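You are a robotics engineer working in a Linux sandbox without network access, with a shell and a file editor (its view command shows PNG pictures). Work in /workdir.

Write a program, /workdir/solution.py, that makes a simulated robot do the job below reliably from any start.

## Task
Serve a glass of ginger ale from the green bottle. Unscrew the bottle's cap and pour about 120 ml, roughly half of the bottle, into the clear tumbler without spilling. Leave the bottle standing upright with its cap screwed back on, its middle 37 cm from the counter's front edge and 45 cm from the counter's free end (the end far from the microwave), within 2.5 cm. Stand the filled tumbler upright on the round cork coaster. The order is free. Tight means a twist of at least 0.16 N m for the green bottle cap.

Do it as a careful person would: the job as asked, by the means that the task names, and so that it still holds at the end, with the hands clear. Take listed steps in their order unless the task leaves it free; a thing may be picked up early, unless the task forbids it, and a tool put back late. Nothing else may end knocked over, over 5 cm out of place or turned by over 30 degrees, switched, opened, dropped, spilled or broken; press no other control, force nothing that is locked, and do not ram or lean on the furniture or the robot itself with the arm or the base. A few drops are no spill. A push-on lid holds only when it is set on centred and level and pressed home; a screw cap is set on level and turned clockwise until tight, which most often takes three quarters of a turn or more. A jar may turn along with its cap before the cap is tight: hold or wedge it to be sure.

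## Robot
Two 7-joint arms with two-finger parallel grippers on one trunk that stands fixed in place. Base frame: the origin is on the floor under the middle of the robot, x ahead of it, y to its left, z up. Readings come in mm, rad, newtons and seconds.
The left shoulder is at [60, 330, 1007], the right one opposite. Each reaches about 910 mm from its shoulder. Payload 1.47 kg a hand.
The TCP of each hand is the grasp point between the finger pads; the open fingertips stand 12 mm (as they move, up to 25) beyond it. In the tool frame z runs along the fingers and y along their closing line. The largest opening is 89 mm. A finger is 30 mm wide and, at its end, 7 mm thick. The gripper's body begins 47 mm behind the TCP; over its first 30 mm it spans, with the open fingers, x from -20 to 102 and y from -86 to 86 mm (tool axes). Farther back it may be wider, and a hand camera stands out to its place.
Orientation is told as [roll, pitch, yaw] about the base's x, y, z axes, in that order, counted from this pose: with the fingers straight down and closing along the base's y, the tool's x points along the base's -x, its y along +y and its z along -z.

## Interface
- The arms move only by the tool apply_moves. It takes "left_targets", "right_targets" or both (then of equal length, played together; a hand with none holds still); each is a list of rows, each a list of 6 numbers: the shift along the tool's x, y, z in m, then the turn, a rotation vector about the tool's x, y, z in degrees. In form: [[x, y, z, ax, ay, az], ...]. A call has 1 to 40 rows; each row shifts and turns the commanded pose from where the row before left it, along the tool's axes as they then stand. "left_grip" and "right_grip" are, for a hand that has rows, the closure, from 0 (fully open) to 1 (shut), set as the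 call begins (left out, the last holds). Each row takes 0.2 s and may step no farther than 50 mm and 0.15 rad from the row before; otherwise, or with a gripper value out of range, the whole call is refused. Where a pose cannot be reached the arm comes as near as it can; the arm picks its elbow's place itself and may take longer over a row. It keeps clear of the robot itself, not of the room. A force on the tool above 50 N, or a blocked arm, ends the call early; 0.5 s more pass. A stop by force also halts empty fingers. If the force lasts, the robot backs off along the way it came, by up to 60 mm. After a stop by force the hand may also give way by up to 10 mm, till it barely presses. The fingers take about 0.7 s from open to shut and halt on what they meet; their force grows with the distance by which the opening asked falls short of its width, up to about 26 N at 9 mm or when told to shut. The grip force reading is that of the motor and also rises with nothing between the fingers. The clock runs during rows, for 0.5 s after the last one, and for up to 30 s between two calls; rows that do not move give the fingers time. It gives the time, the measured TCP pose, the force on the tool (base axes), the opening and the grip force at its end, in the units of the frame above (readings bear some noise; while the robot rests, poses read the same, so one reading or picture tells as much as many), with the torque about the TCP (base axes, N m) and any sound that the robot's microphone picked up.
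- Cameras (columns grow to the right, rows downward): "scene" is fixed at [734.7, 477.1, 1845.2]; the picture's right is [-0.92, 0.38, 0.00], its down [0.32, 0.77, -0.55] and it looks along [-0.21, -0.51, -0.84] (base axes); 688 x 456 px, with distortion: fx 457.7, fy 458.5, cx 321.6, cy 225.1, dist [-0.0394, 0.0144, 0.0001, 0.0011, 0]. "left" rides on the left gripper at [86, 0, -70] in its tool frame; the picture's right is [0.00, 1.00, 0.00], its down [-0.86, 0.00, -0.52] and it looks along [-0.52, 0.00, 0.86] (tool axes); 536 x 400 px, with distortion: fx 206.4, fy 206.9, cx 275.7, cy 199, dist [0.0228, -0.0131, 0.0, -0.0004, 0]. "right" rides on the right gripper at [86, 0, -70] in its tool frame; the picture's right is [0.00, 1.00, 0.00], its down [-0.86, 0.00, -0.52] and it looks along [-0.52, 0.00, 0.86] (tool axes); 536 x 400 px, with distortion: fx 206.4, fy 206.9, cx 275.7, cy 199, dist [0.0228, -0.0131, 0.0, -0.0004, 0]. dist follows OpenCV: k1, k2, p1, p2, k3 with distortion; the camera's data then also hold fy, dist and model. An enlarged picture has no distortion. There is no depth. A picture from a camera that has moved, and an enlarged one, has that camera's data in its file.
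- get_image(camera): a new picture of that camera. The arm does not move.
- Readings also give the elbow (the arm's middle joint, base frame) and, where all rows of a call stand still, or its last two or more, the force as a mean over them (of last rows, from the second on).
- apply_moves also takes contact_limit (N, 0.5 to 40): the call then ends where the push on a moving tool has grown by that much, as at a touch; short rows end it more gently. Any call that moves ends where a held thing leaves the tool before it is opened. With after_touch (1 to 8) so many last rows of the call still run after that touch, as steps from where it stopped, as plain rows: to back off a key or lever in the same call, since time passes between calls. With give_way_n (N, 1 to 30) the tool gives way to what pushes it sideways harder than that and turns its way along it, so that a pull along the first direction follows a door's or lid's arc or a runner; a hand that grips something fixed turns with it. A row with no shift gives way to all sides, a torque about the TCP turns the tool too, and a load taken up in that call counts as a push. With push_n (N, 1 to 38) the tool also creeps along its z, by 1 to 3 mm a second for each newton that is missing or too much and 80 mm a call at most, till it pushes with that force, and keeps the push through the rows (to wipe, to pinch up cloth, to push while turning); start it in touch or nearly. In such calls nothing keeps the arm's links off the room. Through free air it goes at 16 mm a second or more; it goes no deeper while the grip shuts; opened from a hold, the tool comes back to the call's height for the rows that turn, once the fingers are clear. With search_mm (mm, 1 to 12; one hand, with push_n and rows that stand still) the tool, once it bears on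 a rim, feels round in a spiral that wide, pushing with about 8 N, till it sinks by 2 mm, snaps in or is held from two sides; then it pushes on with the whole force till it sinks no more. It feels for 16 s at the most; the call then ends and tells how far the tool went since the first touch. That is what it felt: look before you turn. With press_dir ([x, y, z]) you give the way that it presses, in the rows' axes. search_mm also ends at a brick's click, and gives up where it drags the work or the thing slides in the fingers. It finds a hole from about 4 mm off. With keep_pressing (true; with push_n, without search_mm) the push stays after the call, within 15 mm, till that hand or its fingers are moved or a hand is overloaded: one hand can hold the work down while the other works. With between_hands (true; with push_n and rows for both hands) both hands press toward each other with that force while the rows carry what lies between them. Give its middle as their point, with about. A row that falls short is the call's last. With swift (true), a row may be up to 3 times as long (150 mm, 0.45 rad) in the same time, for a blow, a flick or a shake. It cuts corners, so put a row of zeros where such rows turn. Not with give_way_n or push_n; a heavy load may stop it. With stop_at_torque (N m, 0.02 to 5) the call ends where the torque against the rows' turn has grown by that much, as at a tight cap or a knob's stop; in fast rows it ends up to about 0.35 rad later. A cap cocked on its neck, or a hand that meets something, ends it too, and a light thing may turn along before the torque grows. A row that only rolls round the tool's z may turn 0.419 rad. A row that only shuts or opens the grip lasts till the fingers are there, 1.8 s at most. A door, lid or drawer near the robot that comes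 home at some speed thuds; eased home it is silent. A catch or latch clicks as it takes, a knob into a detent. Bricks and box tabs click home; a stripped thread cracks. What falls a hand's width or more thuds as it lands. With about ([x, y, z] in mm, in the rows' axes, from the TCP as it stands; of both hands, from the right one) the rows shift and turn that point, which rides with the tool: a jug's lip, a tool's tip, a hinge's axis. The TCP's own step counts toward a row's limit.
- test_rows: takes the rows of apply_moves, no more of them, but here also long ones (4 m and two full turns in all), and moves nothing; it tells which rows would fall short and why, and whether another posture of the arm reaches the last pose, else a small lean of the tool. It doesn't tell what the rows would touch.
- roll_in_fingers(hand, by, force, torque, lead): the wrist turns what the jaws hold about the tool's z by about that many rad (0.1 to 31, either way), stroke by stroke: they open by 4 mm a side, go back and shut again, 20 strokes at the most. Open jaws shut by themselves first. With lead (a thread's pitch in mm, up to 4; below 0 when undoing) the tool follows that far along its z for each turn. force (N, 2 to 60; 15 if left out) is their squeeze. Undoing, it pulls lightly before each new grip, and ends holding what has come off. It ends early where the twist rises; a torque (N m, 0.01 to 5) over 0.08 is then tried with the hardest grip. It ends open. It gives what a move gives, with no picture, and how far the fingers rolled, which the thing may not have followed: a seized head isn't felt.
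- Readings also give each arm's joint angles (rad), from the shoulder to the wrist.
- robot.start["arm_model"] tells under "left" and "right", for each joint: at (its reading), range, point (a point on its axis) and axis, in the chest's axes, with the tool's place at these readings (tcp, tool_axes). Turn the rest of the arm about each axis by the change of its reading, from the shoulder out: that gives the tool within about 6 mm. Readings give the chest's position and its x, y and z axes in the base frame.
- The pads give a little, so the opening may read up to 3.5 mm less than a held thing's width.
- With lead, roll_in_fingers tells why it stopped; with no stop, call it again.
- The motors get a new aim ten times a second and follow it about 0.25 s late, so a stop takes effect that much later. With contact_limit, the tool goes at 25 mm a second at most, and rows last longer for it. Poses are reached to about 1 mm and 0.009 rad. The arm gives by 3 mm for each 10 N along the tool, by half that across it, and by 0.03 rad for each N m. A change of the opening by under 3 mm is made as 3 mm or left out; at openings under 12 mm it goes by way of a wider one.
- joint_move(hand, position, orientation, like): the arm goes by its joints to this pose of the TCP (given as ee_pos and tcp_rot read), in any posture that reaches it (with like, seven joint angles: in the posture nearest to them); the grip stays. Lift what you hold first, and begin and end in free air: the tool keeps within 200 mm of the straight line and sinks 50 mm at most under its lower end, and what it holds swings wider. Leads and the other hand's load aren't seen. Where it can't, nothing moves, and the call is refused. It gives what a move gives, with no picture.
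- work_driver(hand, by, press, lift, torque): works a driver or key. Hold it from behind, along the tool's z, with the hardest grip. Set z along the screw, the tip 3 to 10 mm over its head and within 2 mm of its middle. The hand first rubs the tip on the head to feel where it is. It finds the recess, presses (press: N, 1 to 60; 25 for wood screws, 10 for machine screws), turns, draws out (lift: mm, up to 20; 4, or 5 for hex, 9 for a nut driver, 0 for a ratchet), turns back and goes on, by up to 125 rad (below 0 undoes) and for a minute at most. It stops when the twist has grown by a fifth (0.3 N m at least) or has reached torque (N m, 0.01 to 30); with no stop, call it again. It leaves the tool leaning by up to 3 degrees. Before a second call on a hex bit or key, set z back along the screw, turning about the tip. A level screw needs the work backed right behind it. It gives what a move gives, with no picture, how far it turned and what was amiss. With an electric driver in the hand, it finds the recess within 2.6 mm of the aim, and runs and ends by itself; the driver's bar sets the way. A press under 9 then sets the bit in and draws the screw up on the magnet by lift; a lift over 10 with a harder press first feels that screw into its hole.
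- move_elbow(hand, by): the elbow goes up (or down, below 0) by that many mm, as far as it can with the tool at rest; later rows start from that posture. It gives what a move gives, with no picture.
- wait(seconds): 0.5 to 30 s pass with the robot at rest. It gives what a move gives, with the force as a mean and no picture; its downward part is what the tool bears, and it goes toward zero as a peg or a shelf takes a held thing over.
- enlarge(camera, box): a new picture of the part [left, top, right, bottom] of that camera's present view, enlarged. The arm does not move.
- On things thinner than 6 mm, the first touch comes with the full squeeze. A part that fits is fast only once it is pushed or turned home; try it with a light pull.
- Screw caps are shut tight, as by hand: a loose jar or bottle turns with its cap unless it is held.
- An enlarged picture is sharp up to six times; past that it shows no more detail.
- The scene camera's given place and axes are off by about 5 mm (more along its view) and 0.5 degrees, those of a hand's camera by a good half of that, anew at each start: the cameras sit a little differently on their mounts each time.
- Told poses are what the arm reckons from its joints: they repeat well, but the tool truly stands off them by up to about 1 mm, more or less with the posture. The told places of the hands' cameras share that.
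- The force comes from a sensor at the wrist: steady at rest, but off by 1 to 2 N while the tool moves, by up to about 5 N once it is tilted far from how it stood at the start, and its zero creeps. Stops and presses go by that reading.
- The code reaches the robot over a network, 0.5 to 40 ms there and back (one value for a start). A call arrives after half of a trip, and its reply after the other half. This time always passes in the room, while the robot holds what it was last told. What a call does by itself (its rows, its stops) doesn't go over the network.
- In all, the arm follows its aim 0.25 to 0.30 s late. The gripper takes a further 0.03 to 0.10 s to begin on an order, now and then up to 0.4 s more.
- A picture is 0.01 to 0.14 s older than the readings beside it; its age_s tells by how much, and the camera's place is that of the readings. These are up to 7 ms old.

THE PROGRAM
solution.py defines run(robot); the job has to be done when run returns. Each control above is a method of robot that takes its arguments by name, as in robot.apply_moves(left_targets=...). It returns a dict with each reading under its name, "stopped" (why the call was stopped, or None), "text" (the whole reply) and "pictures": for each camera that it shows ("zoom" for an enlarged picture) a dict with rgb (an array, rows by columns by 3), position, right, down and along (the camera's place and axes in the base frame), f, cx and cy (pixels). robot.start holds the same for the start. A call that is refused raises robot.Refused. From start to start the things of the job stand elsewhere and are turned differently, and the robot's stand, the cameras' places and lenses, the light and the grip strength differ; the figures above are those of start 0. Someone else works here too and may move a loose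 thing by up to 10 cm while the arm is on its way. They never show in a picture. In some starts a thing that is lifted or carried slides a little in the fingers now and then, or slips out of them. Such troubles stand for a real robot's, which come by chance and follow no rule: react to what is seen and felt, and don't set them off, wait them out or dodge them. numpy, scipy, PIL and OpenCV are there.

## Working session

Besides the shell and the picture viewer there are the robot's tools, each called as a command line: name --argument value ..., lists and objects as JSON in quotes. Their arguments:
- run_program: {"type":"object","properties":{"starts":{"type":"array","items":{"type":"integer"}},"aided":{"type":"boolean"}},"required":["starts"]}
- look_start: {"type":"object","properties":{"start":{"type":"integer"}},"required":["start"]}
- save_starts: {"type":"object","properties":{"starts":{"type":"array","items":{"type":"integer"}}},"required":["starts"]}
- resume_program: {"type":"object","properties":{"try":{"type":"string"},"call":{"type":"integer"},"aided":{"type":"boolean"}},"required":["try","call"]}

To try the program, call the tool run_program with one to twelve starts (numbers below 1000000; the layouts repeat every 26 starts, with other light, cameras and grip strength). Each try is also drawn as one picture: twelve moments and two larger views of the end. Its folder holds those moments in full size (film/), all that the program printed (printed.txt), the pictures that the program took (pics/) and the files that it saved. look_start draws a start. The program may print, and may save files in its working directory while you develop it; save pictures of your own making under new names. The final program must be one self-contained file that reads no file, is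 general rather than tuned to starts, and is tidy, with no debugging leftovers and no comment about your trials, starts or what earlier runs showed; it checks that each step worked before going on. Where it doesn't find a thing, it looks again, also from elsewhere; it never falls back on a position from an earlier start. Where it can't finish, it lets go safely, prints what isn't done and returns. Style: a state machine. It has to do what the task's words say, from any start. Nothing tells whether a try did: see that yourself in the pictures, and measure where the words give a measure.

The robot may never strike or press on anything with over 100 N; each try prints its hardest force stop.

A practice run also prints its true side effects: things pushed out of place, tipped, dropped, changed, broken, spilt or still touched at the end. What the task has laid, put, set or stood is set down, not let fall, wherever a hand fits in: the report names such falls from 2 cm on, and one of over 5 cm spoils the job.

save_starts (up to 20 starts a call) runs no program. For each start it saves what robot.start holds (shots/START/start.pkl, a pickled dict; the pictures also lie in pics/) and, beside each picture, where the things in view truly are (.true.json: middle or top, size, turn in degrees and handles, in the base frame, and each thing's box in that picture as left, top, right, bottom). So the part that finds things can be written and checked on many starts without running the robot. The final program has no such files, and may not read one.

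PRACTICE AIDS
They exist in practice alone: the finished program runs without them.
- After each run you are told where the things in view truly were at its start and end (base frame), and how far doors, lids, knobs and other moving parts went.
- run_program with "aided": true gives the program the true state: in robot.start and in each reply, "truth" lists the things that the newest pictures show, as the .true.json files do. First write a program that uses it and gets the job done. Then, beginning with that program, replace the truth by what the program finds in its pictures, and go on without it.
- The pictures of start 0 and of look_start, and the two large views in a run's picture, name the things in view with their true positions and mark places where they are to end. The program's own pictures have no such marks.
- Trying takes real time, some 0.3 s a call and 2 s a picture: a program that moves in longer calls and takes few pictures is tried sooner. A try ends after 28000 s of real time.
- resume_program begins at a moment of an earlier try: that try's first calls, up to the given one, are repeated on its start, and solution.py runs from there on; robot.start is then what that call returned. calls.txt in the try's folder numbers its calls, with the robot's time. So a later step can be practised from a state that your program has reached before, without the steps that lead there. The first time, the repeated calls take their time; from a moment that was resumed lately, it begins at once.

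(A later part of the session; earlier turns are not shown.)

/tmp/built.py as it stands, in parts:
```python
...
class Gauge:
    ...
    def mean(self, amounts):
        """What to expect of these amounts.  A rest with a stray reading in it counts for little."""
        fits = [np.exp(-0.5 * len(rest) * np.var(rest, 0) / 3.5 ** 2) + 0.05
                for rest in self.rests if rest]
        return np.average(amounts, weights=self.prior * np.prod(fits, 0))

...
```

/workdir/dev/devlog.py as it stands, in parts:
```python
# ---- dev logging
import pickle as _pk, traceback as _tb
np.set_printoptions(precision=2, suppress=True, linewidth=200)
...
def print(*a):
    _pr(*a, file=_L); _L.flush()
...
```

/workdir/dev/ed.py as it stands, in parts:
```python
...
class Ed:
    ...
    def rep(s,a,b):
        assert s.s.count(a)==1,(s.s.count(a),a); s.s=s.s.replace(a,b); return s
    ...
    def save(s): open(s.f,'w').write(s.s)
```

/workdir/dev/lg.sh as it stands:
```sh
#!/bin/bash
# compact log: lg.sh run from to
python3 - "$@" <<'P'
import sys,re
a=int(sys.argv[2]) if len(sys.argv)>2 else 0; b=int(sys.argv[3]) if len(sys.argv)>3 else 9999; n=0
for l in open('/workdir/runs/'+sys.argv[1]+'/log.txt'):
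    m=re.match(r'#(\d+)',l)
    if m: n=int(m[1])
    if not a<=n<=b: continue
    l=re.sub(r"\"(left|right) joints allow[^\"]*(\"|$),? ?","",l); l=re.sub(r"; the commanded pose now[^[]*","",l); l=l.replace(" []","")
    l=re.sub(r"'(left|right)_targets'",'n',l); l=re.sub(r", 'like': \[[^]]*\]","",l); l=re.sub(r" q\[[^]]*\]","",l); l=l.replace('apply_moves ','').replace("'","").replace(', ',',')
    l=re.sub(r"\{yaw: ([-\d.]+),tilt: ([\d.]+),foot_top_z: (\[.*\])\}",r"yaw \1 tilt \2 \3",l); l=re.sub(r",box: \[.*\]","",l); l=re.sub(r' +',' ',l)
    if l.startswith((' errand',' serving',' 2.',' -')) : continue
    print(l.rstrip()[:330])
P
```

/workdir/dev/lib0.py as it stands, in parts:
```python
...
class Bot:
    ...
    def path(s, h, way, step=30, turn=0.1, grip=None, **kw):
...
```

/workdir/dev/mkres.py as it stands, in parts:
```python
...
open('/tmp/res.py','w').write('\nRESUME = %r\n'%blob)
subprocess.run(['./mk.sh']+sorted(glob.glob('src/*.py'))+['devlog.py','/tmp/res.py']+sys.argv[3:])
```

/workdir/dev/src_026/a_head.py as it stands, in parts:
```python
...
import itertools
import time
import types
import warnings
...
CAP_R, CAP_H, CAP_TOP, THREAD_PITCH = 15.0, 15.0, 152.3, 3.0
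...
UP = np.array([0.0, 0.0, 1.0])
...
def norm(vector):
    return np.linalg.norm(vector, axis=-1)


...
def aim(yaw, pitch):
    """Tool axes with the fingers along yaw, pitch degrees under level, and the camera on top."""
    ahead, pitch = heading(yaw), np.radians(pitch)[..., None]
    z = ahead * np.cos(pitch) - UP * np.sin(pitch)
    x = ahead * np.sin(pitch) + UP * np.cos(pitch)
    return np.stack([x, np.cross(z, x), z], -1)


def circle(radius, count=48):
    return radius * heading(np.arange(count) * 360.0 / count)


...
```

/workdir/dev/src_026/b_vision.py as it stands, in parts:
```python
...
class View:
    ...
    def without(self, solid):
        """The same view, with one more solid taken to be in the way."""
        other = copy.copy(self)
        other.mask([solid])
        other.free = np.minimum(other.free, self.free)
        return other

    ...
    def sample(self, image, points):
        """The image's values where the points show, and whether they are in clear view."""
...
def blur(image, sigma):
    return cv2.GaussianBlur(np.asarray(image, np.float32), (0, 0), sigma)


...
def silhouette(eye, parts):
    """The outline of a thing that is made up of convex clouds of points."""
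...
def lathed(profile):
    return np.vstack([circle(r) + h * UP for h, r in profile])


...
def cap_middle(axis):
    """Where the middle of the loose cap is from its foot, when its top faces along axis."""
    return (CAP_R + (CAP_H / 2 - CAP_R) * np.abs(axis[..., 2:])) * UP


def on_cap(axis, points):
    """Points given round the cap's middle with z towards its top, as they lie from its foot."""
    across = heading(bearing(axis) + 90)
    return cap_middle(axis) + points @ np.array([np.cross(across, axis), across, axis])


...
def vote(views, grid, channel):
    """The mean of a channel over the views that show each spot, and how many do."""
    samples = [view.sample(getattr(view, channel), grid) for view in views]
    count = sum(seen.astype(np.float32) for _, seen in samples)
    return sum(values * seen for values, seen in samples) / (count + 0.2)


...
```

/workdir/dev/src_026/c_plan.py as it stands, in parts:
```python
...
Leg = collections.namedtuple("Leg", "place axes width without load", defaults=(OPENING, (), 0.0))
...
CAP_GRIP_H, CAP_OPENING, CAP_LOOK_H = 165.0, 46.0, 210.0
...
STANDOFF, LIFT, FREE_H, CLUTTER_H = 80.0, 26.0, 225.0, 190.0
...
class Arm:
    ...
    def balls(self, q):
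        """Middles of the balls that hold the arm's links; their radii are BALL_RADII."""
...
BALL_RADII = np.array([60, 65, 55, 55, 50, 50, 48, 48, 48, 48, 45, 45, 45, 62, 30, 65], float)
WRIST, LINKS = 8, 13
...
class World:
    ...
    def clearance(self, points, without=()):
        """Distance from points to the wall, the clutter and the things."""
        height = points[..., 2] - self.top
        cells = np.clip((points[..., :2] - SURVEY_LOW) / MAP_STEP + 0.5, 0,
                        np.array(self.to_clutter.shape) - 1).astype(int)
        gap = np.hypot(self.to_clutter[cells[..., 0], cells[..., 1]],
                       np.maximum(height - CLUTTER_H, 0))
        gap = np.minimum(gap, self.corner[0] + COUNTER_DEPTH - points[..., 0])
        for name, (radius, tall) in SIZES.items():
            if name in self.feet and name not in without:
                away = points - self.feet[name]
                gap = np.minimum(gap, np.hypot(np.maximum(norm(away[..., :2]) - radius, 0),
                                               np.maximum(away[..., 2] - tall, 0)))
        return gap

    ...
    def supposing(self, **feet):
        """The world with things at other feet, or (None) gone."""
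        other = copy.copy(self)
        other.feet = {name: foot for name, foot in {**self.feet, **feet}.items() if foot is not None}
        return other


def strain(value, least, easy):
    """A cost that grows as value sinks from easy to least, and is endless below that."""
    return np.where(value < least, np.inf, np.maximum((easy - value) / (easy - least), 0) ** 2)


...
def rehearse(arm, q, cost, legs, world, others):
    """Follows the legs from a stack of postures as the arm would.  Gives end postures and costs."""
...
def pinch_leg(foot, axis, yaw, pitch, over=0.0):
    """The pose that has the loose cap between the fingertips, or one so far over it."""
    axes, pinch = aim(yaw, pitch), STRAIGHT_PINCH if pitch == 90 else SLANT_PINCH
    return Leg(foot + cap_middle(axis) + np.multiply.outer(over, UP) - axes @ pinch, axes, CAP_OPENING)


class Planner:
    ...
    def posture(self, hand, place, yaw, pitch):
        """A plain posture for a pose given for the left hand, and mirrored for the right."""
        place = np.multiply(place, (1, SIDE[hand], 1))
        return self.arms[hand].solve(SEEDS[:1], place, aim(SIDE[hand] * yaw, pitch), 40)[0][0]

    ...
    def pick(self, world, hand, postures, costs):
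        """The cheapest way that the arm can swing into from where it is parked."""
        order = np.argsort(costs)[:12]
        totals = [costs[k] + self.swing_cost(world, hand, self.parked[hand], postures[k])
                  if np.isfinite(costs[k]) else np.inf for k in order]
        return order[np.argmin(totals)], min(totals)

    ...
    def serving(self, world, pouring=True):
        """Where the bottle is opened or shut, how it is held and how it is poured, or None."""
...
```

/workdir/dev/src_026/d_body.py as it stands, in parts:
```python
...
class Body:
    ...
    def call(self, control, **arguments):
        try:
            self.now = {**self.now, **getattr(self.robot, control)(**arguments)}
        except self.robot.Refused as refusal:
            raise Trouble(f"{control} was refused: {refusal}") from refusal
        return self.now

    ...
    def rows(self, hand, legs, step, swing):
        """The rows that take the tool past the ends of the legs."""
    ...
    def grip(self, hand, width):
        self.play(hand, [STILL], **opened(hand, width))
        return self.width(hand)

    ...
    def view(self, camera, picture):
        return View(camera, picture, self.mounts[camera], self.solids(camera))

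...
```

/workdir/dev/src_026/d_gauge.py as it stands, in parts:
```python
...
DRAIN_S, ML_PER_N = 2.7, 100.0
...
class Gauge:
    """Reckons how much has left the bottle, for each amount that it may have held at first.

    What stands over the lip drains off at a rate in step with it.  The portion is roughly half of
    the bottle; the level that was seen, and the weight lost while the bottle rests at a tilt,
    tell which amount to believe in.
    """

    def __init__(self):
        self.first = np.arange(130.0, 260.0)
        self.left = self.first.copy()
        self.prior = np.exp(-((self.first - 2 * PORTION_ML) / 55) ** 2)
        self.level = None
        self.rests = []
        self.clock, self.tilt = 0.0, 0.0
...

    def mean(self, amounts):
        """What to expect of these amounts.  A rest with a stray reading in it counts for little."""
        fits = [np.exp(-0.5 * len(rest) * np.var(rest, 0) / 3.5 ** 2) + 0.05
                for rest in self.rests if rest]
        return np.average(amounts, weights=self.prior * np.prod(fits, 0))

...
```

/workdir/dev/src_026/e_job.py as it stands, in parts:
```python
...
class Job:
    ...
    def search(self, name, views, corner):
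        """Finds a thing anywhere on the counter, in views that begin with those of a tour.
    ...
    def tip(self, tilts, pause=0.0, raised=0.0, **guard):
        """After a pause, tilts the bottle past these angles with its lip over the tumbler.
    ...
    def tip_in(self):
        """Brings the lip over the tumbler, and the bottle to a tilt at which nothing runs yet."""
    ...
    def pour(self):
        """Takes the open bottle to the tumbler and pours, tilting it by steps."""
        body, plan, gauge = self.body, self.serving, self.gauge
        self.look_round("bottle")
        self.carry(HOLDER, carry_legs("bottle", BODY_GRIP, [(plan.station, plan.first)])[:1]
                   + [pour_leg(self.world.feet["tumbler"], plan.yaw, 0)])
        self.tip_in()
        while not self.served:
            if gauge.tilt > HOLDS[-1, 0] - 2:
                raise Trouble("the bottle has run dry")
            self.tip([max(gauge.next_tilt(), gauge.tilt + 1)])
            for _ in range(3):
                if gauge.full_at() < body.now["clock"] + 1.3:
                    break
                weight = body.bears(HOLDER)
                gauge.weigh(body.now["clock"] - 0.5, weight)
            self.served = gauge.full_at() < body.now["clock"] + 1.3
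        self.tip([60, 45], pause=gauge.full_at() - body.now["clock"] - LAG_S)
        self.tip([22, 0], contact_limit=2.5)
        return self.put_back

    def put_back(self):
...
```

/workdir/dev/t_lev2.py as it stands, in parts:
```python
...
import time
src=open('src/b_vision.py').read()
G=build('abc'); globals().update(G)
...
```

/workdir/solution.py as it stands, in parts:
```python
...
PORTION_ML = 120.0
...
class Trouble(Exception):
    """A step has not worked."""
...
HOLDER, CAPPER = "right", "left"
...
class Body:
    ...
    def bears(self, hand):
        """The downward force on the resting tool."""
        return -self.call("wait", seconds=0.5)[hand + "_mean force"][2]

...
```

```bash
cd /workdir/dev; ./lg.sh 026_start79 116 146 | cut -c1-190;  echo ...; ./lg.sh 026_start79 170 195 | cut -c1-190; grep -n neck_shift ../runs/026_start79/log.txt
```

```text
#116 t=260.9 (2s) enlarge {camera: left}
 find coaster 1 [([466.8,244.6,924.8],1.52)]
#117 t=260.9 (3s) enlarge {camera: scene}
 find tumbler 1 [([610.5,117.9,924.0],2.27),([610.5,117.9,924.0],2.27),([626.6,105.1,924.0],0.22),([595.8,107.8,924.0],0.17)]
#118 t=262.6 (4s) wait {seconds: 0.5} | l p[350.2,520.2,1214.8] w88.8 F[-0.02,0.16,-0.08] T[-0.03,0.02,0.01] | r p[491.0,62.7,984.6] w52.1 F[-0.13,-0.43,0.15] T[-0.04,0.03,0.05]
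#119 t=264.4 (5s) {n: 3,contact_limit: 9.0} | r p[491.1,63.5,1013.0] w51.6 F[-0.6,-0.7,0.9] T[-0.02,0.02,0.01]
#120 t=265.4 (3s) wait {seconds: 0.5} | l p[350.0,520.3,1214.8] w88.8 F[0.04,0.19,-0.06] T[0.02,-0.01,0.01] | r p[490.9,63.5,1012.9] w51.6 F[-0.88,-1.01,2.23] T[-0.03,0.01,-0.01]
#121 t=266.4 (4s) {n: 11,contact_limit: 3.5} | r p[490.8,63.5,1012.9] w51.6 F[0.1,-0.5,0.6] T[0.02,-0.04,0.01] STOP stopped in row 2 (right hand): the force on the tool changed by as much as
#122 t=267.4 (4s) wait {seconds: 0.5} | l p[350.1,520.3,1214.8] w88.8 F[0.11,0.17,-0.02] T[-0.04,0.03,0.01] | r p[490.8,63.5,1012.9] w51.6 F[0.26,-0.53,0.44] T[0.0,-0.05,0.01]
#123 t=268.3 (3s) {n: 1,right_grip: 0.19} | r p[490.8,63.5,1012.9] w72.5 F[-0.03,-0.66,-0.06] T[-0.01,0.03,0.01]
#124 t=268.3 (2s) enlarge {camera: right}
 find bottle 1 [([490.0,59.9,924.8],2.04),([490.0,58.3,924.8],1.98)]
#125 t=270.3 (6s) {n: 6,contact_limit: 4.0} | r p[489.7,59.5,985.8] w72.5 F[0.0,-0.9,-0.1] T[0.0,0.03,0.03]
#126 t=271.3 (2s) wait {seconds: 0.5} | l p[350.1,520.3,1214.8] w88.8 F[0.09,0.23,-0.06] T[-0.03,0.02,0.01] | r p[489.7,59.7,986.2] w72.5 F[0.04,-0.82,-0.03] T[0.0,0.03,0.04]
#127 t=273.0 (5s) {n: 1,right_grip: 1.0} | r p[489.7,59.8,986.2] w51.6 F[0.0,-0.83,-0.01] T[-0.01,0.03,0.02]
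#128 t=274.6 (4s) {n: 3,contact_limit: 9.0} | r p[489.8,60.2,1011.4] w51.6 F[0.2,-0.7,-2.5] T[0.01,0.03,0.04]
 truth green bottle [ 490. 64. 1025.] yaw 7.0 tilt 0 [950.0,1099.0]
#129 t=275.6 (3s) wait {seconds: 0.5} | l p[350.1,520.3,1214.8] w88.8 F[0.13,0.23,-0.02] T[-0.04,0.05,0.01] | r p[489.8,60.2,1011.2] w51.6 F[0.13,-0.73,-2.47] T[-0.01,0.04,0.04]
#130 t=276.3 (2s) {n: 1,contact_limit: 1.8} | r p[490.9,62.4,1012.0] w51.6 F[0.1,-0.7,-2.5] T[0.0,0.03,0.03]
 truth green bottle [ 491. 67. 1026.] yaw 7.0 tilt 0 [951.0,1100.0]
#131 t=277.4 (3s) wait {seconds: 0.5} | l p[350.1,520.3,1214.8] w88.8 F[0.14,0.26,-0.02] T[-0.03,0.02,0.01] | r p[490.9,62.2,1011.8] w51.6 F[0.08,-0.88,-2.44] T[0.0,0.03,0.04]
 truth green bottle [ 491. 66. 1025.] yaw 7.0 tilt 0 [951.0,1100.0]
#132 t=280.6 (9s) {n: 7,contact_limit: 1.8} | r p[497.2,131.1,1010.8] w51.6 F[0.1,-0.9,-2.5] T[0.0,0.03,0.04]
 truth green bottle [ 498. 134. 1019.] yaw 9.0 tilt 1 [944.0,1094.0]
#133 t=281.6 (4s) wait {seconds: 0.5} | l p[350.1,520.3,1214.8] w88.8 F[0.1,0.3,-0.03] T[-0.05,0.02,0.01] | r p[497.3,130.9,1011.0] w51.6 F[0.11,-0.88,-2.43] T[-0.01,0.03,0.04]
#134 t=281.6 (2s) enlarge {camera: right}
 find tumbler 1 [([608.2,116.6,924.0],1.76),([608.2,116.6,924.0],1.76),([611.7,100.2,924.0],0.56),([593.6,143.2,924.0],0.22)]
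#135 t=281.6 (3s) get_image {camera: right}
 neck_shift (array([-0.06, 0. ,-7.52]),np.float64(0.5089693133757539))
#136 t=284.3 (8s) {n: 6,contact_limit: 1.8} | r p[519.6,126.1,1030.1] w51.6 F[0.0,-0.5,-2.2] T[-0.04,0.01,0.01]
 truth green bottle [ 521. 128. 1031.] yaw 15.0 tilt 45 [955.0,1108.0]
#137 t=284.3 (3s) enlarge {camera: right}
 find tumbler 1 [([609.9,118.1,924.0],1.44),([609.9,118.1,924.0],1.44),([633.2,134.1,924.0],0.42),([622.2,104.9,924.0],0.36)]
#138 t=284.3 (7s) get_image {camera: right}
 neck_shift (array([ -6.06, 0. ,-13.41]),np.float64(0.5458382604281522))
 !! #138 pour TROUBLE the bottle has shifted in the fingers
pour: the bottle has shifted in the fingers
===== put_back
#139 t=286.9 (10s) {n: 8} | r p[496.1,128.3,1052.6] w51.6 F[-0.2,-0.8,-2.2] T[-0.03,0.04,0.0]
 truth green bottle [ 496. 130. 1054.] yaw 9.0 tilt 4 [978.0,1131.0]
#140 t=287.9 (3s) wait {seconds: 0.5} | l p[350.1,520.3,1214.8] w88.8 F[0.1,0.31,0.03] T[-0.05,0.02,0.02] | r p[496.2,128.4,1052.8] w51.6 F[-0.08,-0.89,-2.24] T[-0.03,0.04,0.02]
#141 t=290.1 (7s) {n: 5,contact_limit: 1.8} | r p[496.8,127.9,1011.8] w51.6 F[0.1,-0.6,-2.2] T[-0.05,0.04,0.03]
 truth green bottle [ 497. 130. 1013.] yaw 9.0 tilt 3 [937.0,1090.0]
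#142 t=291.1 (3s) wait {seconds: 0.5} | l p[350.1,520.3,1214.8] w88.8 F[0.12,0.33,0.04] T[-0.05,0.04,0.02] | r p[496.8,128.0,1012.1] w51.6 F[0.06,-0.69,-2.2] T[-0.03,0.04,0.04]
#143 t=294.3 (10s) {n: 7,contact_limit: 1.8} | r p[491.3,62.7,1011.2] w51.6 F[0.0,-0.6,-2.3] T[-0.02,0.04,0.02]
 truth green bottle [ 491. 64. 1013.] yaw 8.0 tilt 4 [936.0,1089.0]
#144 t=295.3 (3s) wait {seconds: 0.5} | l p[350.1,520.3,1214.8] w88.8 F[0.1,0.28,0.01] T[-0.05,0.04,0.02] | r p[491.2,63.1,1011.1] w51.6 F[0.02,-0.71,-2.32] T[-0.01,0.04,0.03]
#145 t=296.9 (5s) {n: 10,contact_limit: 3.5} | r p[491.3,63.2,998.8] w51.6 F[-0.2,-0.7,-0.5] T[-0.04,0.05,0.02] STOP stopped in row 6 (right hand): the force on the tool changed by as much a
 truth green bottle [ 491. 65. 1000.] yaw 8.0 tilt 4 [924.0,1077.0]
#146 t=298.0 (4s) wait {seconds: 0.5} | l p[350.1,520.3,1214.8] w88.8 F[0.08,0.3,0.0] T[-0.05,-0.01,0.02] | r p[491.3,63.2,998.8] w51.6 F[-0.04,-0.7,-0.2] T[-0.03,0.04,-0.01]
...
#170 t=323.8 (2s) enlarge {camera: left}
 find coaster 1 [([466.5,244.5,924.8],1.46)]
#171 t=323.8 (3s) enlarge {camera: scene}
 find tumbler 1 [([610.5,117.6,924.0],2.22),([610.5,117.6,924.0],2.22),([626.7,105.1,924.0],0.21),([588.9,108.4,924.0],0.2)]
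#172 t=325.3 (4s) wait {seconds: 0.5} | l p[350.1,520.3,1214.8] w88.8 F[0.16,0.15,-0.02] T[-0.04,0.03,0.02] | r p[493.0,67.9,985.9] w53.3 F[0.02,-0.75,0.28] T[-0.05,0.05,0.03]
#173 t=327.6 (7s) {n: 3,contact_limit: 9.0} | r p[492.9,67.7,1011.0] w53.3 F[0.2,-0.7,0.2] T[-0.04,0.07,0.06]
 truth green bottle [ 493. 68. 1000.] yaw 3.0 tilt 0 [925.0,1074.0]
#174 t=328.6 (3s) wait {seconds: 0.5} | l p[350.1,520.3,1214.8] w88.8 F[0.18,0.13,0.08] T[-0.01,0.06,0.02] | r p[492.9,67.7,1011.0] w53.3 F[0.18,-0.68,0.23] T[-0.05,0.07,0.06]
#175 t=329.6 (3s) {n: 10,contact_limit: 3.5} | r p[493.0,67.8,1011.0] w53.3 F[0.2,-0.5,0.3] T[0.02,0.04,0.06] STOP stopped in row 3 (right hand): the force on the tool changed by as much as 
#176 t=330.6 (3s) wait {seconds: 0.5} | l p[350.1,520.3,1214.8] w88.8 F[0.12,0.21,0.08] T[-0.01,0.02,0.02] | r p[493.0,67.7,1011.0] w53.3 F[0.21,-0.45,0.22] T[0.01,0.04,0.06]
#177 t=331.5 (5s) {n: 1,right_grip: 0.19} | r p[493.0,67.7,1011.0] w71.5 F[0.11,-0.56,0.2] T[-0.04,0.04,0.06]
#178 t=331.5 (2s) enlarge {camera: right}
 find bottle 1 [([491.3,63.2,924.8],2.11),([491.5,63.0,924.8],1.99)]
#179 t=333.5 (6s) {n: 6,contact_limit: 4.0} | r p[491.2,63.5,986.1] w71.5 F[0.0,-0.6,0.3] T[-0.05,0.04,0.05]
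#180 t=334.5 (3s) wait {seconds: 0.5} | l p[350.1,520.3,1214.8] w88.8 F[0.1,0.19,0.13] T[-0.02,0.03,0.02] | r p[491.1,63.6,986.0] w71.5 F[-0.03,-0.58,0.3] T[-0.06,0.04,0.05]
#181 t=336.2 (4s) {n: 1,right_grip: 1.0} | r p[491.2,63.5,986.1] w52.8 F[0.05,-0.63,0.29] T[-0.06,0.05,0.04]
#182 t=337.8 (4s) {n: 3,contact_limit: 9.0} | r p[490.3,63.4,1011.0] w52.8 F[-0.1,-0.5,-2.2] T[-0.04,0.04,0.02]
 truth green bottle [ 492. 68. 1010.] yaw 2.0 tilt 0 [935.0,1085.0]
#183 t=338.8 (2s) wait {seconds: 0.5} | l p[350.1,520.3,1214.8] w88.8 F[0.18,0.18,0.1] T[-0.02,0.03,0.02] | r p[490.6,63.3,1011.5] w52.8 F[-0.13,-0.55,-2.31] T[-0.03,0.04,0.04]
 truth green bottle [ 492. 67. 1011.] yaw 2.0 tilt 0 [936.0,1085.0]
#184 t=339.5 (2s) {n: 1,contact_limit: 1.8} | r p[493.2,67.8,1011.5] w52.8 F[0.1,-0.5,-2.4] T[-0.02,0.04,0.05]
 truth green bottle [ 495. 72. 1011.] yaw 2.0 tilt 0 [936.0,1085.0]
#185 t=340.5 (2s) wait {seconds: 0.5} | l p[350.1,520.3,1214.8] w88.8 F[0.18,0.17,0.06] T[-0.02,0.04,0.02] | r p[493.4,68.0,1011.6] w52.8 F[-0.12,-0.66,-2.13] T[-0.05,0.04,0.03]
#186 t=343.6 (8s) {n: 7,contact_limit: 1.8} | r p[498.6,129.6,1011.5] w52.8 F[0.1,-0.5,-2.5] T[-0.01,0.04,0.02]
 truth green bottle [ 499. 134. 1011.] yaw 18.0 tilt 0 [936.0,1085.0]
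#187 t=344.6 (3s) wait {seconds: 0.5} | l p[350.1,520.3,1214.8] w88.8 F[0.27,0.15,0.08] T[-0.04,0.05,0.01] | r p[498.6,129.4,1011.1] w52.8 F[-0.03,-0.47,-2.3] T[-0.03,0.03,0.01]
#188 t=344.6 (2s) enlarge {camera: right}
 find tumbler 1 [([608.3,115.9,924.0],1.77),([608.3,115.9,924.0],1.77),([624.2,111.9,924.0],0.4),([593.8,142.3,924.0],0.23)]
#189 t=344.6 (3s) get_image {camera: right}
 neck_shift (array([ -4.02, -0.28,-15.08]),np.float64(0.5898452886350213))
 !! #189 pour TROUBLE the bottle has shifted in the fingers
pour: the bottle has shifted in the fingers
===== put_back
#190 t=346.1 (3s) wait {seconds: 0.5} | l p[350.1,520.3,1214.8] w88.8 F[0.3,0.16,0.05] T[-0.03,0.08,0.02] | r p[498.7,129.4,1011.2] w52.8 F[-0.06,-0.42,-2.32] T[-0.04,0.03,0.0]
#191 t=346.9 (2s) {n: 1,contact_limit: 1.8} | r p[498.7,129.4,1011.8] w52.8 F[-0.1,-0.5,-2.4] T[-0.02,0.03,0.0]
#192 t=347.9 (3s) wait {seconds: 0.5} | l p[350.1,520.3,1214.8] w88.8 F[0.3,0.14,0.09] T[-0.02,0.05,0.01] | r p[498.7,129.4,1011.8] w52.8 F[-0.04,-0.42,-2.3] T[-0.03,0.04,0.02]
#193 t=350.9 (8s) {n: 7,contact_limit: 1.8} | r p[492.8,68.5,1012.0] w52.8 F[-0.3,-0.4,-2.1] T[-0.07,0.05,0.01]
 truth green bottle [ 495. 73. 1011.] yaw 2.0 tilt 0 [936.0,1086.0]
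#194 t=351.9 (4s) wait {seconds: 0.5} | l p[350.1,520.3,1214.8] w88.8 F[0.24,0.21,0.08] T[-0.03,0.05,0.02] | r p[493.1,68.4,1012.3] w52.8 F[-0.22,-0.62,-2.17] T[-0.05,0.04,0.04]
#195 t=353.6 (5s) {n: 10,contact_limit: 3.5} | r p[493.6,68.5,1000.7] w52.8 F[-0.3,0.0,-0.2] T[-0.02,0.08,0.0] STOP stopped in row 6 (right hand): the force on the tool changed by as much as
 truth green bottle [ 495. 73. 1000.] yaw 2.0 tilt 0 [925.0,1074.0]
234:      neck_shift (array([-0.06,  0.  , -7.52]), np.float64(0.5089693133757539))
240:      neck_shift (array([ -6.06,   0.  , -13.41]), np.float64(0.5458382604281522))
330:      neck_shift (array([ -4.02,  -0.28, -15.08]), np.float64(0.5898452886350213))
403:      neck_shift (array([ 1.49,  0.  , -2.1 ]), np.float64(0.48670015782984183))
409:      neck_shift (array([ 0.3 , -1.03, -2.74]), np.float64(0.5739780537957369))
```

```bash
cd /workdir/dev; cat > t_wdiff.py <<'EOF'
import glob,re,sys,numpy as np
ds=[]
for d in sorted(sum((glob.glob('/workdir/runs/%s_start*'%a) for a in sys.argv[1:]),[])):
    st=None; before=None; after=None; t0=t1=None; tipped=False; V=None
    for l in open(d+'/log.txt'):
        if l.startswith('====='):
            st=l[6:].strip()
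            if st=='pour': after=None
        m=re.match(r"#\d+ t=([\d.]+).* wait .*\| r p\[[^]]*\] w[\d.]+ F\[([^]]*)\]",l)
        if 'neck_shift' in l and st=='pour' and not tipped: tipped=True; before,t0=last
        if l.startswith('===== hold'): tipped=False
        if m:
            last=(float(m[2].split(',')[2]),float(m[1]))
            if st=='put_back' and after is None: after,t1=last
        if l.startswith('poured'): V=l.strip()
    if before is not None and after is not None: print(d.split('/')[-1],'%.2f -> %.2f  diff %.2f  dt %.0f'%(before,after,after-before,t1-t0),V); ds.append(after-before)
print(np.mean(ds),np.std(ds),np.median(ds))
EOF
python3 t_wdiff.py 021 022 023 026; ls ../runs/026_start85/pics | tail -12; cat ../runs/026_start85/pics/$(ls ../runs/026_start85/pics | grep json | tail -1)
```

```text
022_start22 -2.44 -> -1.08  diff 1.36  dt 22 poured 120.6 level 104.0 V0 221.8
022_start40 -1.57 -> -0.38  diff 1.19  dt 22 poured 120.8 level 105.5 V0 224.2
022_start42 -4.84 -> -3.72  diff 1.12  dt 22 poured 120.8 level 104.75 V0 223.8
022_start47 -2.41 -> -1.29  diff 1.12  dt 22 poured 120.8 level 105.25 V0 224.9
022_start55 -3.78 -> -2.29  diff 1.49  dt 24 poured 121.4 level 105.0 V0 223.6
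022_start58 -1.40 -> -0.14  diff 1.26  dt 22 poured 121.1 level 105.75 V0 225.4
022_start59 -2.17 -> -0.99  diff 1.18  dt 22 poured 120.9 level 105.25 V0 222.9
022_start61 -1.34 -> 0.29  diff 1.63  dt 24 poured 120.3 level 105.5 V0 223.4
022_start62 -3.62 -> -2.51  diff 1.11  dt 23 poured 121.2 level 105.25 V0 222.9
022_start63 -5.03 -> -3.92  diff 1.11  dt 22 poured 121.2 level 105.0 V0 224.5
022_start64 -3.37 -> -2.14  diff 1.23  dt 25 poured 120.4 level 105.25 V0 188.0
022_start8 -4.11 -> -2.88  diff 1.23  dt 22 poured 120.5 level 105.25 V0 224.5
023_start50 -2.52 -> -1.19  diff 1.33  dt 22 poured 121.0 level 105.25 V0 224.0
023_start51 -2.17 -> -0.94  diff 1.23  dt 22 poured 120.0 level 105.5 V0 224.3
023_start58 -1.09 -> -0.05  diff 1.04  dt 21 poured 121.6 level 105.5 V0 225.7
023_start64 -3.75 -> -2.38  diff 1.37  dt 21 poured 120.3 level 105.5 V0 226.0
023_start65 -2.56 -> -1.13  diff 1.43  dt 21 poured 120.7 level 105.25 V0 224.3
023_start66 -2.80 -> -1.48  diff 1.32  dt 22 poured 120.9 level 105.5 V0 225.1
023_start68 -1.42 -> -0.44  diff 0.98  dt 22 poured 121.4 level 105.75 V0 227.2
023_start69 -1.25 -> 0.00  diff 1.25  dt 23 poured 124.8 level 105.0 V0 224.5
023_start70 -2.84 -> -1.71  diff 1.13  dt 21 poured 120.5 level 105.5 V0 225.3
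023_start71 -2.06 -> -0.86  diff 1.20  dt 22 poured 120.3 level 105.5 V0 225.0
023_start72 -2.22 -> -1.34  diff 0.88  dt 21 poured 120.9 level 105.5 V0 224.7
023_start73 -2.64 -> -1.57  diff 1.07  dt 22 poured 121.4 level 105.25 V0 223.7
026_start74 -5.50 -> -4.16  diff 1.34  dt 22 poured 121.0 level 105.25 V0 225.1
026_start75 -0.73 -> 0.47  diff 1.20  dt 22 poured 120.6 level 105.25 V0 223.7
026_start76 -1.35 -> -0.13  diff 1.22  dt 22 poured 121.3 level 105.25 V0 224.0
026_start77 -3.08 -> -1.74  diff 1.34  dt 21 poured 121.3 level 105.25 V0 223.4
026_start78 -1.92 -> -0.62  diff 1.30  dt 22 poured 121.3 level 105.25 V0 224.0
026_start79 -2.63 -> -1.14  diff 1.49  dt 21 poured 120.4 level 105.25 V0 224.9
026_start80 -3.02 -> -1.90  diff 1.12  dt 22 poured 121.6 level 105.25 V0 223.2
026_start81 -1.56 -> -0.27  diff 1.29  dt 21 poured 121.1 level 105.0 V0 223.0
026_start82 -2.63 -> -1.39  diff 1.24  dt 22 poured 121.1 level 105.5 V0 222.9
026_start83 -0.40 -> 0.47  diff 0.87  dt 22 poured 121.4 level 104.25 V0 222.6
026_start84 -2.83 -> -1.55  diff 1.28  dt 22 poured 120.6 level 105.25 V0 223.3
026_start85 -3.32 -> -2.33  diff 0.99  dt 22 poured 120.7 level 105.25 V0 224.3
1.2205555555555556 0.1614335853195852 1.23
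344_zoom.json
344_zoom.png
345_zoom.json
345_zoom.png
358_zoom.json
358_zoom.png
362_zoom.json
362_zoom.png
363_zoom.json
363_zoom.png
364_zoom.json
364_zoom.png
{"position": [424.3, 563.1, 1285.4], "right": [0.4993, -0.8664, -0.0013], "down": [-0.7432, -0.4291, 0.5133], "along": [-0.4453, -0.2552, -0.8583], "f": 871.6, "cx": -563.1, "cy": 229.3, "age_s": 0.04}
```

```bash
cd /workdir/dev; cat > /tmp/p4.py <<'EOF'
import sys; sys.path.insert(0,'/workdir/dev')
from ed import Ed
e=Ed('src/d_gauge.py')
e.rep('''    def mean(self, amounts):
''','''    def compare(self, before, newtons):
        """Takes in how much lighter the upright bottle is than when these amounts were in it."""
        self.prior *= np.exp(-0.5 * ((before - self.left - newtons * ML_PER_N) / 20) ** 2) + 0.005

    def mean(self, amounts):
''')
e.rep('''    What stands over the lip drains off at a rate in step with it.  The portion is roughly half of
    the bottle; the level that was seen, and the weight lost while the bottle rests at a tilt,
    tell which amount to believe in.
''','''    What stands over the lip drains off at a rate in step with it.  The portion is roughly half of
    the bottle; the level that was seen, the weight lost while the bottle rests at a tilt, and its
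    weight before and after the pour tell which amount to believe in.
''')
e.save()
e=Ed('src/e_job.py')
e.rep('''        self.tip_in()
        while not self.served:
''','''        before, full = gauge.left.copy(), body.bears(HOLDER)
        self.tip_in()
        while not self.served:
''')
e.rep('''        self.tip([22, 0], contact_limit=2.5)
        return self.put_back
''','''        if self.tip([22, 0], contact_limit=2.5):
            gauge.compare(before, full - body.bears(HOLDER))
        if gauge.poured < 0.8 * PORTION_ML:
            self.served = False
            raise Trouble(f"only {gauge.poured:.0f} ml have run out")
        return self.put_back
''')
e.rep('''        """Takes the open bottle to the tumbler and pours, tilting it by steps."""
''','''        """Takes the open bottle to the tumbler, pours by steps of tilt, and weighs it again."""
''')
e.save()
EOF
python3 /tmp/p4.py; cat t_gauge.py; cat > lint.py <<'EOF'
import ast,re,sys,collections
s=open('/workdir/solution.py').read(); t=ast.parse(s)
L=s.split('\n'); print(len(L),'lines; longest',max(map(len,L)),[i+1 for i,l in enumerate(L) if len(l)>100])
loads=collections.Counter(); attrs=collections.Counter()
for n in ast.walk(t):
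    if isinstance(n,ast.Name) and isinstance(n.ctx,ast.Load): loads[n.id]+=1
    if isinstance(n,ast.Attribute) and isinstance(n.ctx,ast.Load): attrs[n.attr]+=1
for n in t.body:
    names=[]
    if isinstance(n,(ast.FunctionDef,ast.ClassDef)): names=[n.name]
    if isinstance(n,ast.Assign): names=[x.id for tg in n.targets for x in ast.walk(tg) if isinstance(x,ast.Name)]
    if isinstance(n,(ast.Import,ast.ImportFrom)): names=[a.asname or a.name for a in n.names]
    for x in names:
        if not loads[x] and x!='run': print('unused',x)
    if isinstance(n,ast.ClassDef):
        for f in n.body:
            if isinstance(f,ast.FunctionDef) and not attrs[f.name] and not f.name.startswith('__'): print('unused method',f.name)
for n in ast.walk(t):
    if isinstance(n,ast.Attribute) and isinstance(n.ctx,ast.Store) and not attrs[n.attr]: print('unused attr',n.attr)
    if isinstance(n,ast.Call) and getattr(n.func,'attr','')=='SimpleNamespace':
        for k in n.keywords:
            if k.arg and not attrs[k.arg]: print('unused field',k.arg)
    if isinstance(n,ast.FunctionDef):
        st={x.id for x in ast.walk(n) if isinstance(x,ast.Name) and isinstance(x.ctx,ast.Store)}|{a.arg for a in n.args.args}
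        ld={x.id for x in ast.walk(n) if isinstance(x,ast.Name) and isinstance(x.ctx,ast.Load)}
        u=st-ld-{'_','self'}
        if u: print(n.name,'unused',u)
import builtins
defined=set(dir(builtins))|{x.id for x in ast.walk(t) if isinstance(x,ast.Name) and isinstance(x.ctx,ast.Store)}|{x.name for x in ast.walk(t) if isinstance(x,(ast.FunctionDef,ast.ClassDef))}|{x.arg for x in ast.walk(t) if isinstance(x,ast.arg)}|{a.asname or a.name for x in ast.walk(t) if isinstance(x,(ast.Import,ast.ImportFrom)) for a in x.names}|{x.name for x in ast.walk(t) if isinstance(x,ast.ExceptHandler)}
print('undefined',set(loads)-defined)
print([l for l in L if re.search(r'\bopen\(|pickle|truth|start \d|debug',l)])
EOF
./mk.sh src/*.py; python3 lint.py
```

```text
from load import *
import re
G=build('abcd'); globals().update(G)
old={}; exec(open('src/a_head.py').read()+open('src_021/d_gauge.py').read(),old)
def replay(f,Ga,see):
    g=Ga(); L=open(f).read(); 
    if '===== pour' not in L or 'weigh' not in L: return None
    lv=re.search(r'poured \S+ level (\S+)',L); 
    if see and lv and lv[1]!='None': g.see(float(lv[1]))
    pend=None;t=0
    for l in L[L.index('===== pour'):].split('\n'):
        m=re.match(r"#\d+ t=(\S+) \S+ (\w+) (?:\{'right_targets': (\d+))?",l)
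        if m:
            t=float(m[1])
            if m[2]=='apply_moves' and m[3]: pend=(t-.25-.2*int(m[3]),t-.25)
        m=re.match(r'\s+weigh tilt (\S+) N (\S+)',l)
        if m:
            if pend:
                if not g.rests: g.turn(pend[0]-2,pend[0]-1,55)
                g.turn(*pend,float(m[1])); pend=None
            g.weigh(t-.5,float(m[2]))
    return g.mean(g.first)
R=np.array([[replay(f,Ga,s) for Ga in (old['Gauge'],Gauge) for s in (1,0)] for f in sorted(glob.glob('../runs/01[5-9]*/log.txt')+glob.glob('../runs/02*/log.txt')) if 'weigh' in open(f).read()],float)
print('old seen, old unseen, new seen, new unseen',len(R)); print(np.percentile(R,[0,5,50,95,100],axis=0))
def sim(Ga,V0,level,rng,pout):
    g=Ga(); g.see(level); left=V0; tau=DRAIN_S*rng.uniform(.9,1.1); off=rng.normal(0,.4); clock=0; tilt=55; worst=0
    def run(dt,to):
        nonlocal left,clock,tilt,worst
        for a in np.linspace(tilt,to,20):
            h=max(left-np.interp(a+off,*HOLDS.T),0); worst=max(worst,h); left-=h*(1-np.exp(-dt/20/tau))
        clock+=dt; tilt=to
    g.turn(-1,0,55); served=False
    while not served and g.tilt<98:
        to=max(g.next_tilt(),g.tilt+1); n=int(np.radians(to-tilt)/.145)+1
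        run(.3,tilt); s=clock; run(.2*n,to); g.turn(s,clock,to); run(.25,to); z=rng.normal(0,.3)
        for k in range(3):
            if g.full_at()<clock+1.3: break
            run(.5,to); w=left/100+z+rng.normal(0,.015)+(rng.random()<pout)*rng.normal(0,.2); run(.5,to); g.weigh(clock-.5,w)
        served=g.full_at()<clock+1.3
    run(max(min(g.full_at()-clock,2),.25),tilt); run(.8,60)
    return V0-left,worst
rng=np.random.default_rng(0)
for V0 in (180,200,225,245):
  for name,lv in (('seen',np.interp(V0,FILLED[:,1],FILLED[:,0]) if V0>196 else None),('unseen',None),('wrong',118. if V0<235 else 97.)):
    for pout in (0,.05):
        print(V0,name,pout,*['| %s head %.0f'%(np.percentile(r[:,0],[1,50,99]).round(),r[:,1].max()) for Ga in (old['Gauge'],Gauge) for r in [np.array([sim(Ga,V0,lv,rng,pout) for _ in range(60)])]])
ok
2153 lines; longest 105 [420, 460, 464, 495, 613, 755, 768, 791, 915, 1058, 1084, 1103, 1115, 1125, 1185, 1198, 1488]
unused time
unused method glow
undefined set()
[]
```

```bash
cd /workdir/dev; for n in 420 460 464 495 613 755 768 791 915 1058 1084 1103 1115 1125 1185 1198 1488; do sed -n "${n}p" ../solution.py; done
```

```text
        return (1000 * (points - eye) @ plane.T / ((points - eye) @ along)[:, None]).astype(np.float32)
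    return silhouette(eye, [on_cap(axis, lathed([(h, CAP_R + 0.4) for h in (-CAP_H / 2, CAP_H / 2)]))])
    """Scores shifts of the tumbler by the thin dark line of its rim, with the same on both sides."""
    score = sum(blur(vote(views, grid + h * UP, "green"), 3.0) ** 2 * (1 if 0 < h < CAP_TOP else -0.5)
    wall, inside = (view.sample(blur(view.grey, 1.0), foot + on_cap(axis, circle(r) + CAP_H / 2 * UP))[0]
        return np.hypot(np.minimum(self.inside(points), 0), np.maximum(points[..., 2] - self.top, 0))
        other.feet = {name: foot for name, foot in {**self.feet, **feet}.items() if foot is not None}
             3 * strain((norm(balls[:, WRIST:, None] - balls[:, None, :2]) - BALL_RADII[WRIST:, None]
    return Leg(foot + cap_middle(axis) + np.multiply.outer(over, UP) - axes @ pinch, axes, CAP_OPENING)
        merit = (norm(away) / 50 + np.abs(c.bend) / 60 + 3 * strain(world.inside(path).min(0), 20, 140)
        totals = [rehearse(holder, serving.posture[None], cost[k], legs, world.supposing(cap=spot[k]),
            entry, near = (pinch_leg(foot, axis, c.yaw, first, over) for over in (FREE_H - 25, 15.0))
                    + 3 * strain(world.inside(d.spot), 20, 140) + (30 + 4 * in_way) * (1 - after[:, 2])
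                best = types.SimpleNamespace(hand=hand, posture=start[pick[k]], yaw=yaw[k], first=first,
            if self.call("apply_moves", **{hand + "_targets": rows[k:k + 40]}, **options)["stopped"]:
        """Moves the tool along the legs, makes up once for a miss, and checks that it has arrived."""
                return view.without(place + (shape - grip.height * UP) @ aim(0.0, grip.pitch) @ axes.T)
```

```bash
cd /workdir/dev; cat > /tmp/p5.py <<'EOF'
import sys; sys.path.insert(0,'/workdir/dev')
from ed import Ed
Ed('src/a_head.py').rep('import time\n','').save()
Ed('devlog.py').rep('import pickle as _pk, traceback as _tb','import time, pickle as _pk, traceback as _tb').save()
e=Ed('src/b_vision.py')
e.rep('''        return (1000 * (points - eye) @ plane.T / ((points - eye) @ along)[:, None]).astype(np.float32)
''','''        rays = points - eye
        return (1000 * rays @ plane.T / (rays @ along)[:, None]).astype(np.float32)
''')
e.rep('''    return silhouette(eye, [on_cap(axis, lathed([(h, CAP_R + 0.4) for h in (-CAP_H / 2, CAP_H / 2)]))])
''','''    shape = lathed([(h, CAP_R + 0.4) for h in (-CAP_H / 2, CAP_H / 2)])
    return silhouette(eye, [on_cap(axis, shape)])
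''')
e.rep('''by the thin dark line of its rim, with the same on both sides."""''','''by the thin dark line of its rim, alike on both sides."""''')
e.rep('''    score = sum(blur(vote(views, grid + h * UP, "green"), 3.0) ** 2 * (1 if 0 < h < CAP_TOP else -0.5)
                for h in''','''    score = sum(blur(vote(views, grid + h * UP, "green"), 3.0) ** 2
                * (1 if 0 < h < CAP_TOP else -0.5) for h in''')
e.rep('''    wall, inside = (view.sample(blur(view.grey, 1.0), foot + on_cap(axis, circle(r) + CAP_H / 2 * UP))[0]
''','''    grey = blur(view.grey, 1.0)
    wall, inside = (view.sample(grey, foot + on_cap(axis, circle(r) + CAP_H / 2 * UP))[0]
''')
e.save()
e=Ed('src/c_plan.py')
e.rep('''        return np.hypot(np.minimum(self.inside(points), 0), np.maximum(points[..., 2] - self.top, 0))
''','''        height = points[..., 2] - self.top
        return np.hypot(np.minimum(self.inside(points), 0), np.maximum(height, 0))
''')
e.rep('''        other = copy.copy(self)
        other.feet = {name: foot for name, foot in {**self.feet, **feet}.items() if foot is not None}
''','''        other, feet = copy.copy(self), {**self.feet, **feet}
        other.feet = {name: foot for name, foot in feet.items() if foot is not None}
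''')
e.rep('''             3 * strain((norm(balls[:, WRIST:, None] - balls[:, None, :2]) - BALL_RADII[WRIST:, None]
                         - BALL_RADII[:2]).min((1, 2)), 10, 60),
''','''             3 * strain((norm(balls[:, WRIST:, None] - balls[:, None, :2]) - BALL_RADII[:2]
                         - BALL_RADII[WRIST:, None]).min((1, 2)), 10, 60),
''')
e.rep('''    return Leg(foot + cap_middle(axis) + np.multiply.outer(over, UP) - axes @ pinch, axes, CAP_OPENING)
''','''    middle = foot + cap_middle(axis) + np.multiply.outer(over, UP)
    return Leg(middle - axes @ pinch, axes, CAP_OPENING)
''')
e.rep('''        merit = (norm(away) / 50 + np.abs(c.bend) / 60 + 3 * strain(world.inside(path).min(0), 20, 140)
''','''        merit = (norm(away) / 50 + np.abs(c.bend) / 60
                 + 3 * strain(world.inside(path).min(0), 20, 140)
''')
e.rep('''        totals = [rehearse(holder, serving.posture[None], cost[k], legs, world.supposing(cap=spot[k]),
                           self.others[HOLDER])[1][0] for k in tries]
''','''        totals = [rehearse(holder, serving.posture[None], cost[k], legs,
                           world.supposing(cap=spot[k]), self.others[HOLDER])[1][0] for k in tries]
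''')
e.rep('''            entry, near = (pinch_leg(foot, axis, c.yaw, first, over) for over in (FREE_H - 25, 15.0))
''','''            entry, near = (pinch_leg(foot, axis, c.yaw, first, h) for h in (FREE_H - 25, 15.0))
''')
e.rep('''                    + 3 * strain(world.inside(d.spot), 20, 140) + (30 + 4 * in_way) * (1 - after[:, 2])
''','''                    + 3 * strain(world.inside(d.spot), 20, 140)
                    + (30 + 4 * in_way) * (1 - after[:, 2])
''')
e.rep('''                best = types.SimpleNamespace(hand=hand, posture=start[pick[k]], yaw=yaw[k], first=first,
                                             last=last, swing=d.swing[k], over=d.over[k],
                                             spot=d.spot[k], after=after[k], cost=total)
''','''                best = types.SimpleNamespace(
                    hand=hand, posture=start[pick[k]], yaw=yaw[k], first=first, last=last,
                    swing=d.swing[k], over=d.over[k], spot=d.spot[k], after=after[k], cost=total)
''')
e.save()
e=Ed('src/d_body.py')
e.rep('''            if self.call("apply_moves", **{hand + "_targets": rows[k:k + 40]}, **options)["stopped"]:
''','''            self.call("apply_moves", **{hand + "_targets": rows[k:k + 40]}, **options)
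            if self.now["stopped"]:
''')
e.rep('''Moves the tool along the legs, makes up once for a miss, and checks that it has arrived.''','''Moves the tool along the legs, makes up once for a miss, and checks its arrival.''')
e.save()
e=Ed('src/e_job.py')
e.rep('''                return view.without(place + (shape - grip.height * UP) @ aim(0.0, grip.pitch) @ axes.T)
''','''                in_tool = (shape - grip.height * UP) @ aim(0.0, grip.pitch)
                return view.without(place + in_tool @ axes.T)
''')
e.save()
EOF
python3 /tmp/p5.py; ./mk.sh src/*.py; python3 lint.py; grep -n "import.*time\|time" load.py t_plan.py | head -3; cat t_dry.py
```

```text
ok
2161 lines; longest 100 []
unused method glow
undefined set()
[]
t_plan.py:24:    P,w=setup(s); t=time.time()
t_plan.py:33:    t1=time.time(); r=P.resting(w,sv); print('   rest',r and (r.spot-sv.station,round(r.yaw),r.swing,round(r.cost,1)),round(time.time()-t1,1), r and bool(P.resting(w,sv,r.spot[None])))
t_plan.py:35:    print('   place',sh(P.transfer(w,'bottle',w.goal,GRIPS['bottle'])),round(time.time()-t,1))
# dry run of the job's decisions on perturbed layouts
from t_plan import *
G=build('abcde'); globals().update(G)
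def dry(s,seed,shake):
    rng=np.random.default_rng(seed*100+s)
    st=pickle.load(open(f'../shots/{s}/start.pkl','rb'))
    arms={h:Arm(st['arm_model'][h],st['chest position'],st['chest axes']) for h in HANDS}
    w0=setup(s)[1]; w=World.__new__(World); vars(w).update(vars(w0))
    w.corner=w.corner+np.r_[rng.normal(3,1),rng.normal(1,2),0]; w.goal=w.corner+(370,450,0)
    j=Job.__new__(Job); j.__dict__.update(planner=Planner(arms),gauge=Gauge(),world=w,held={},cap='on',cap_tight=True,served=False,site=None,errand=None,serving=None,resting=None,setbacks=0)
    out=[]
    def nudge(name):
        for _ in range(200):
            f=w.feet[name]*(1,1,0)+925*UP+rng.uniform(40,100)*heading(rng.uniform(0,360.))
            r=EXTENTS[name][0]
            if min(w.clearance(f,(name,)),w.inside(f)+15)>r+15 and (name=='coaster' or norm(f-w.feet['coaster'])>r+60): 
                w.feet[name]=f; out.append('*%s%s'%(name[0],f[:2].round().astype(int).tolist())); return
    who=rng.choice(THINGS); when=rng.choice([0,0,1,2,3])
    state=j.decide; n=0
    while state!=j.inspect:
        nm=state.__name__
        if nm in('transfer','hold'):
            if shake and n==when and not (who=='coaster' and j.in_place('tumbler')): nudge(who); n+=1; state=j.decide; continue
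            n+=1
            if n>12: out.append('!!!! loop'); break
        if nm=='transfer':
            name,t,way=j.errand; w.feet[name]=t+np.r_[rng.normal(0,1.5,2),0]; out.append('%s%s%.0f'%(name[0].upper(),way.hand[0],way.cost)); state=j.decide
        elif nm=='hold':
            r=j.resting; out.append('S%.0f R%.0f%s'%(j.serving.cost,r.cost,'~' if norm(np.cross(unit(r.way[1].place-r.way[0].place),r.way[2].place-r.way[0].place))>5 else '')); j.served=True; state=j.decide
        else:
            try: state=state()
            except Trouble as e:
                out.append('[%s]'%e); j.setbacks+=1; state=j.decide
                for k in THINGS: w.feet[k]=w.feet[k]+np.r_[rng.normal(0,.5,2),0]
                if j.setbacks>2: out.append('!!!! %s'%{k:v.round().tolist() for k,v in w.feet.items()}); break
    return out
if __name__=='__main__':
    seed,shake=int(sys.argv[1]),int(sys.argv[2])
    for s in [int(a) for a in sys.argv[3:]] or range(26):
        t=time.time(); print(seed,s,*dry(s,seed,shake),'%.0fs'%(time.time()-t),flush=True)
```

```bash
cd /workdir/dev; grep -n "^import\|^from" load.py t_plan.py; sed -i '1s/^/import time\n/' t_plan.py; rm -rf src_027; cp -r src src_027; cp ../solution.py final_027.py; (for k in 11 12 13; do python3 t_dry.py $k 1; done > /tmp/dry.txt 2>&1 &)
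```

```text
load.py:1:import glob,pickle,json,os,sys,numpy as np
load.py:12:import cv2
load.py:17:import types
t_plan.py:1:from load import *
```

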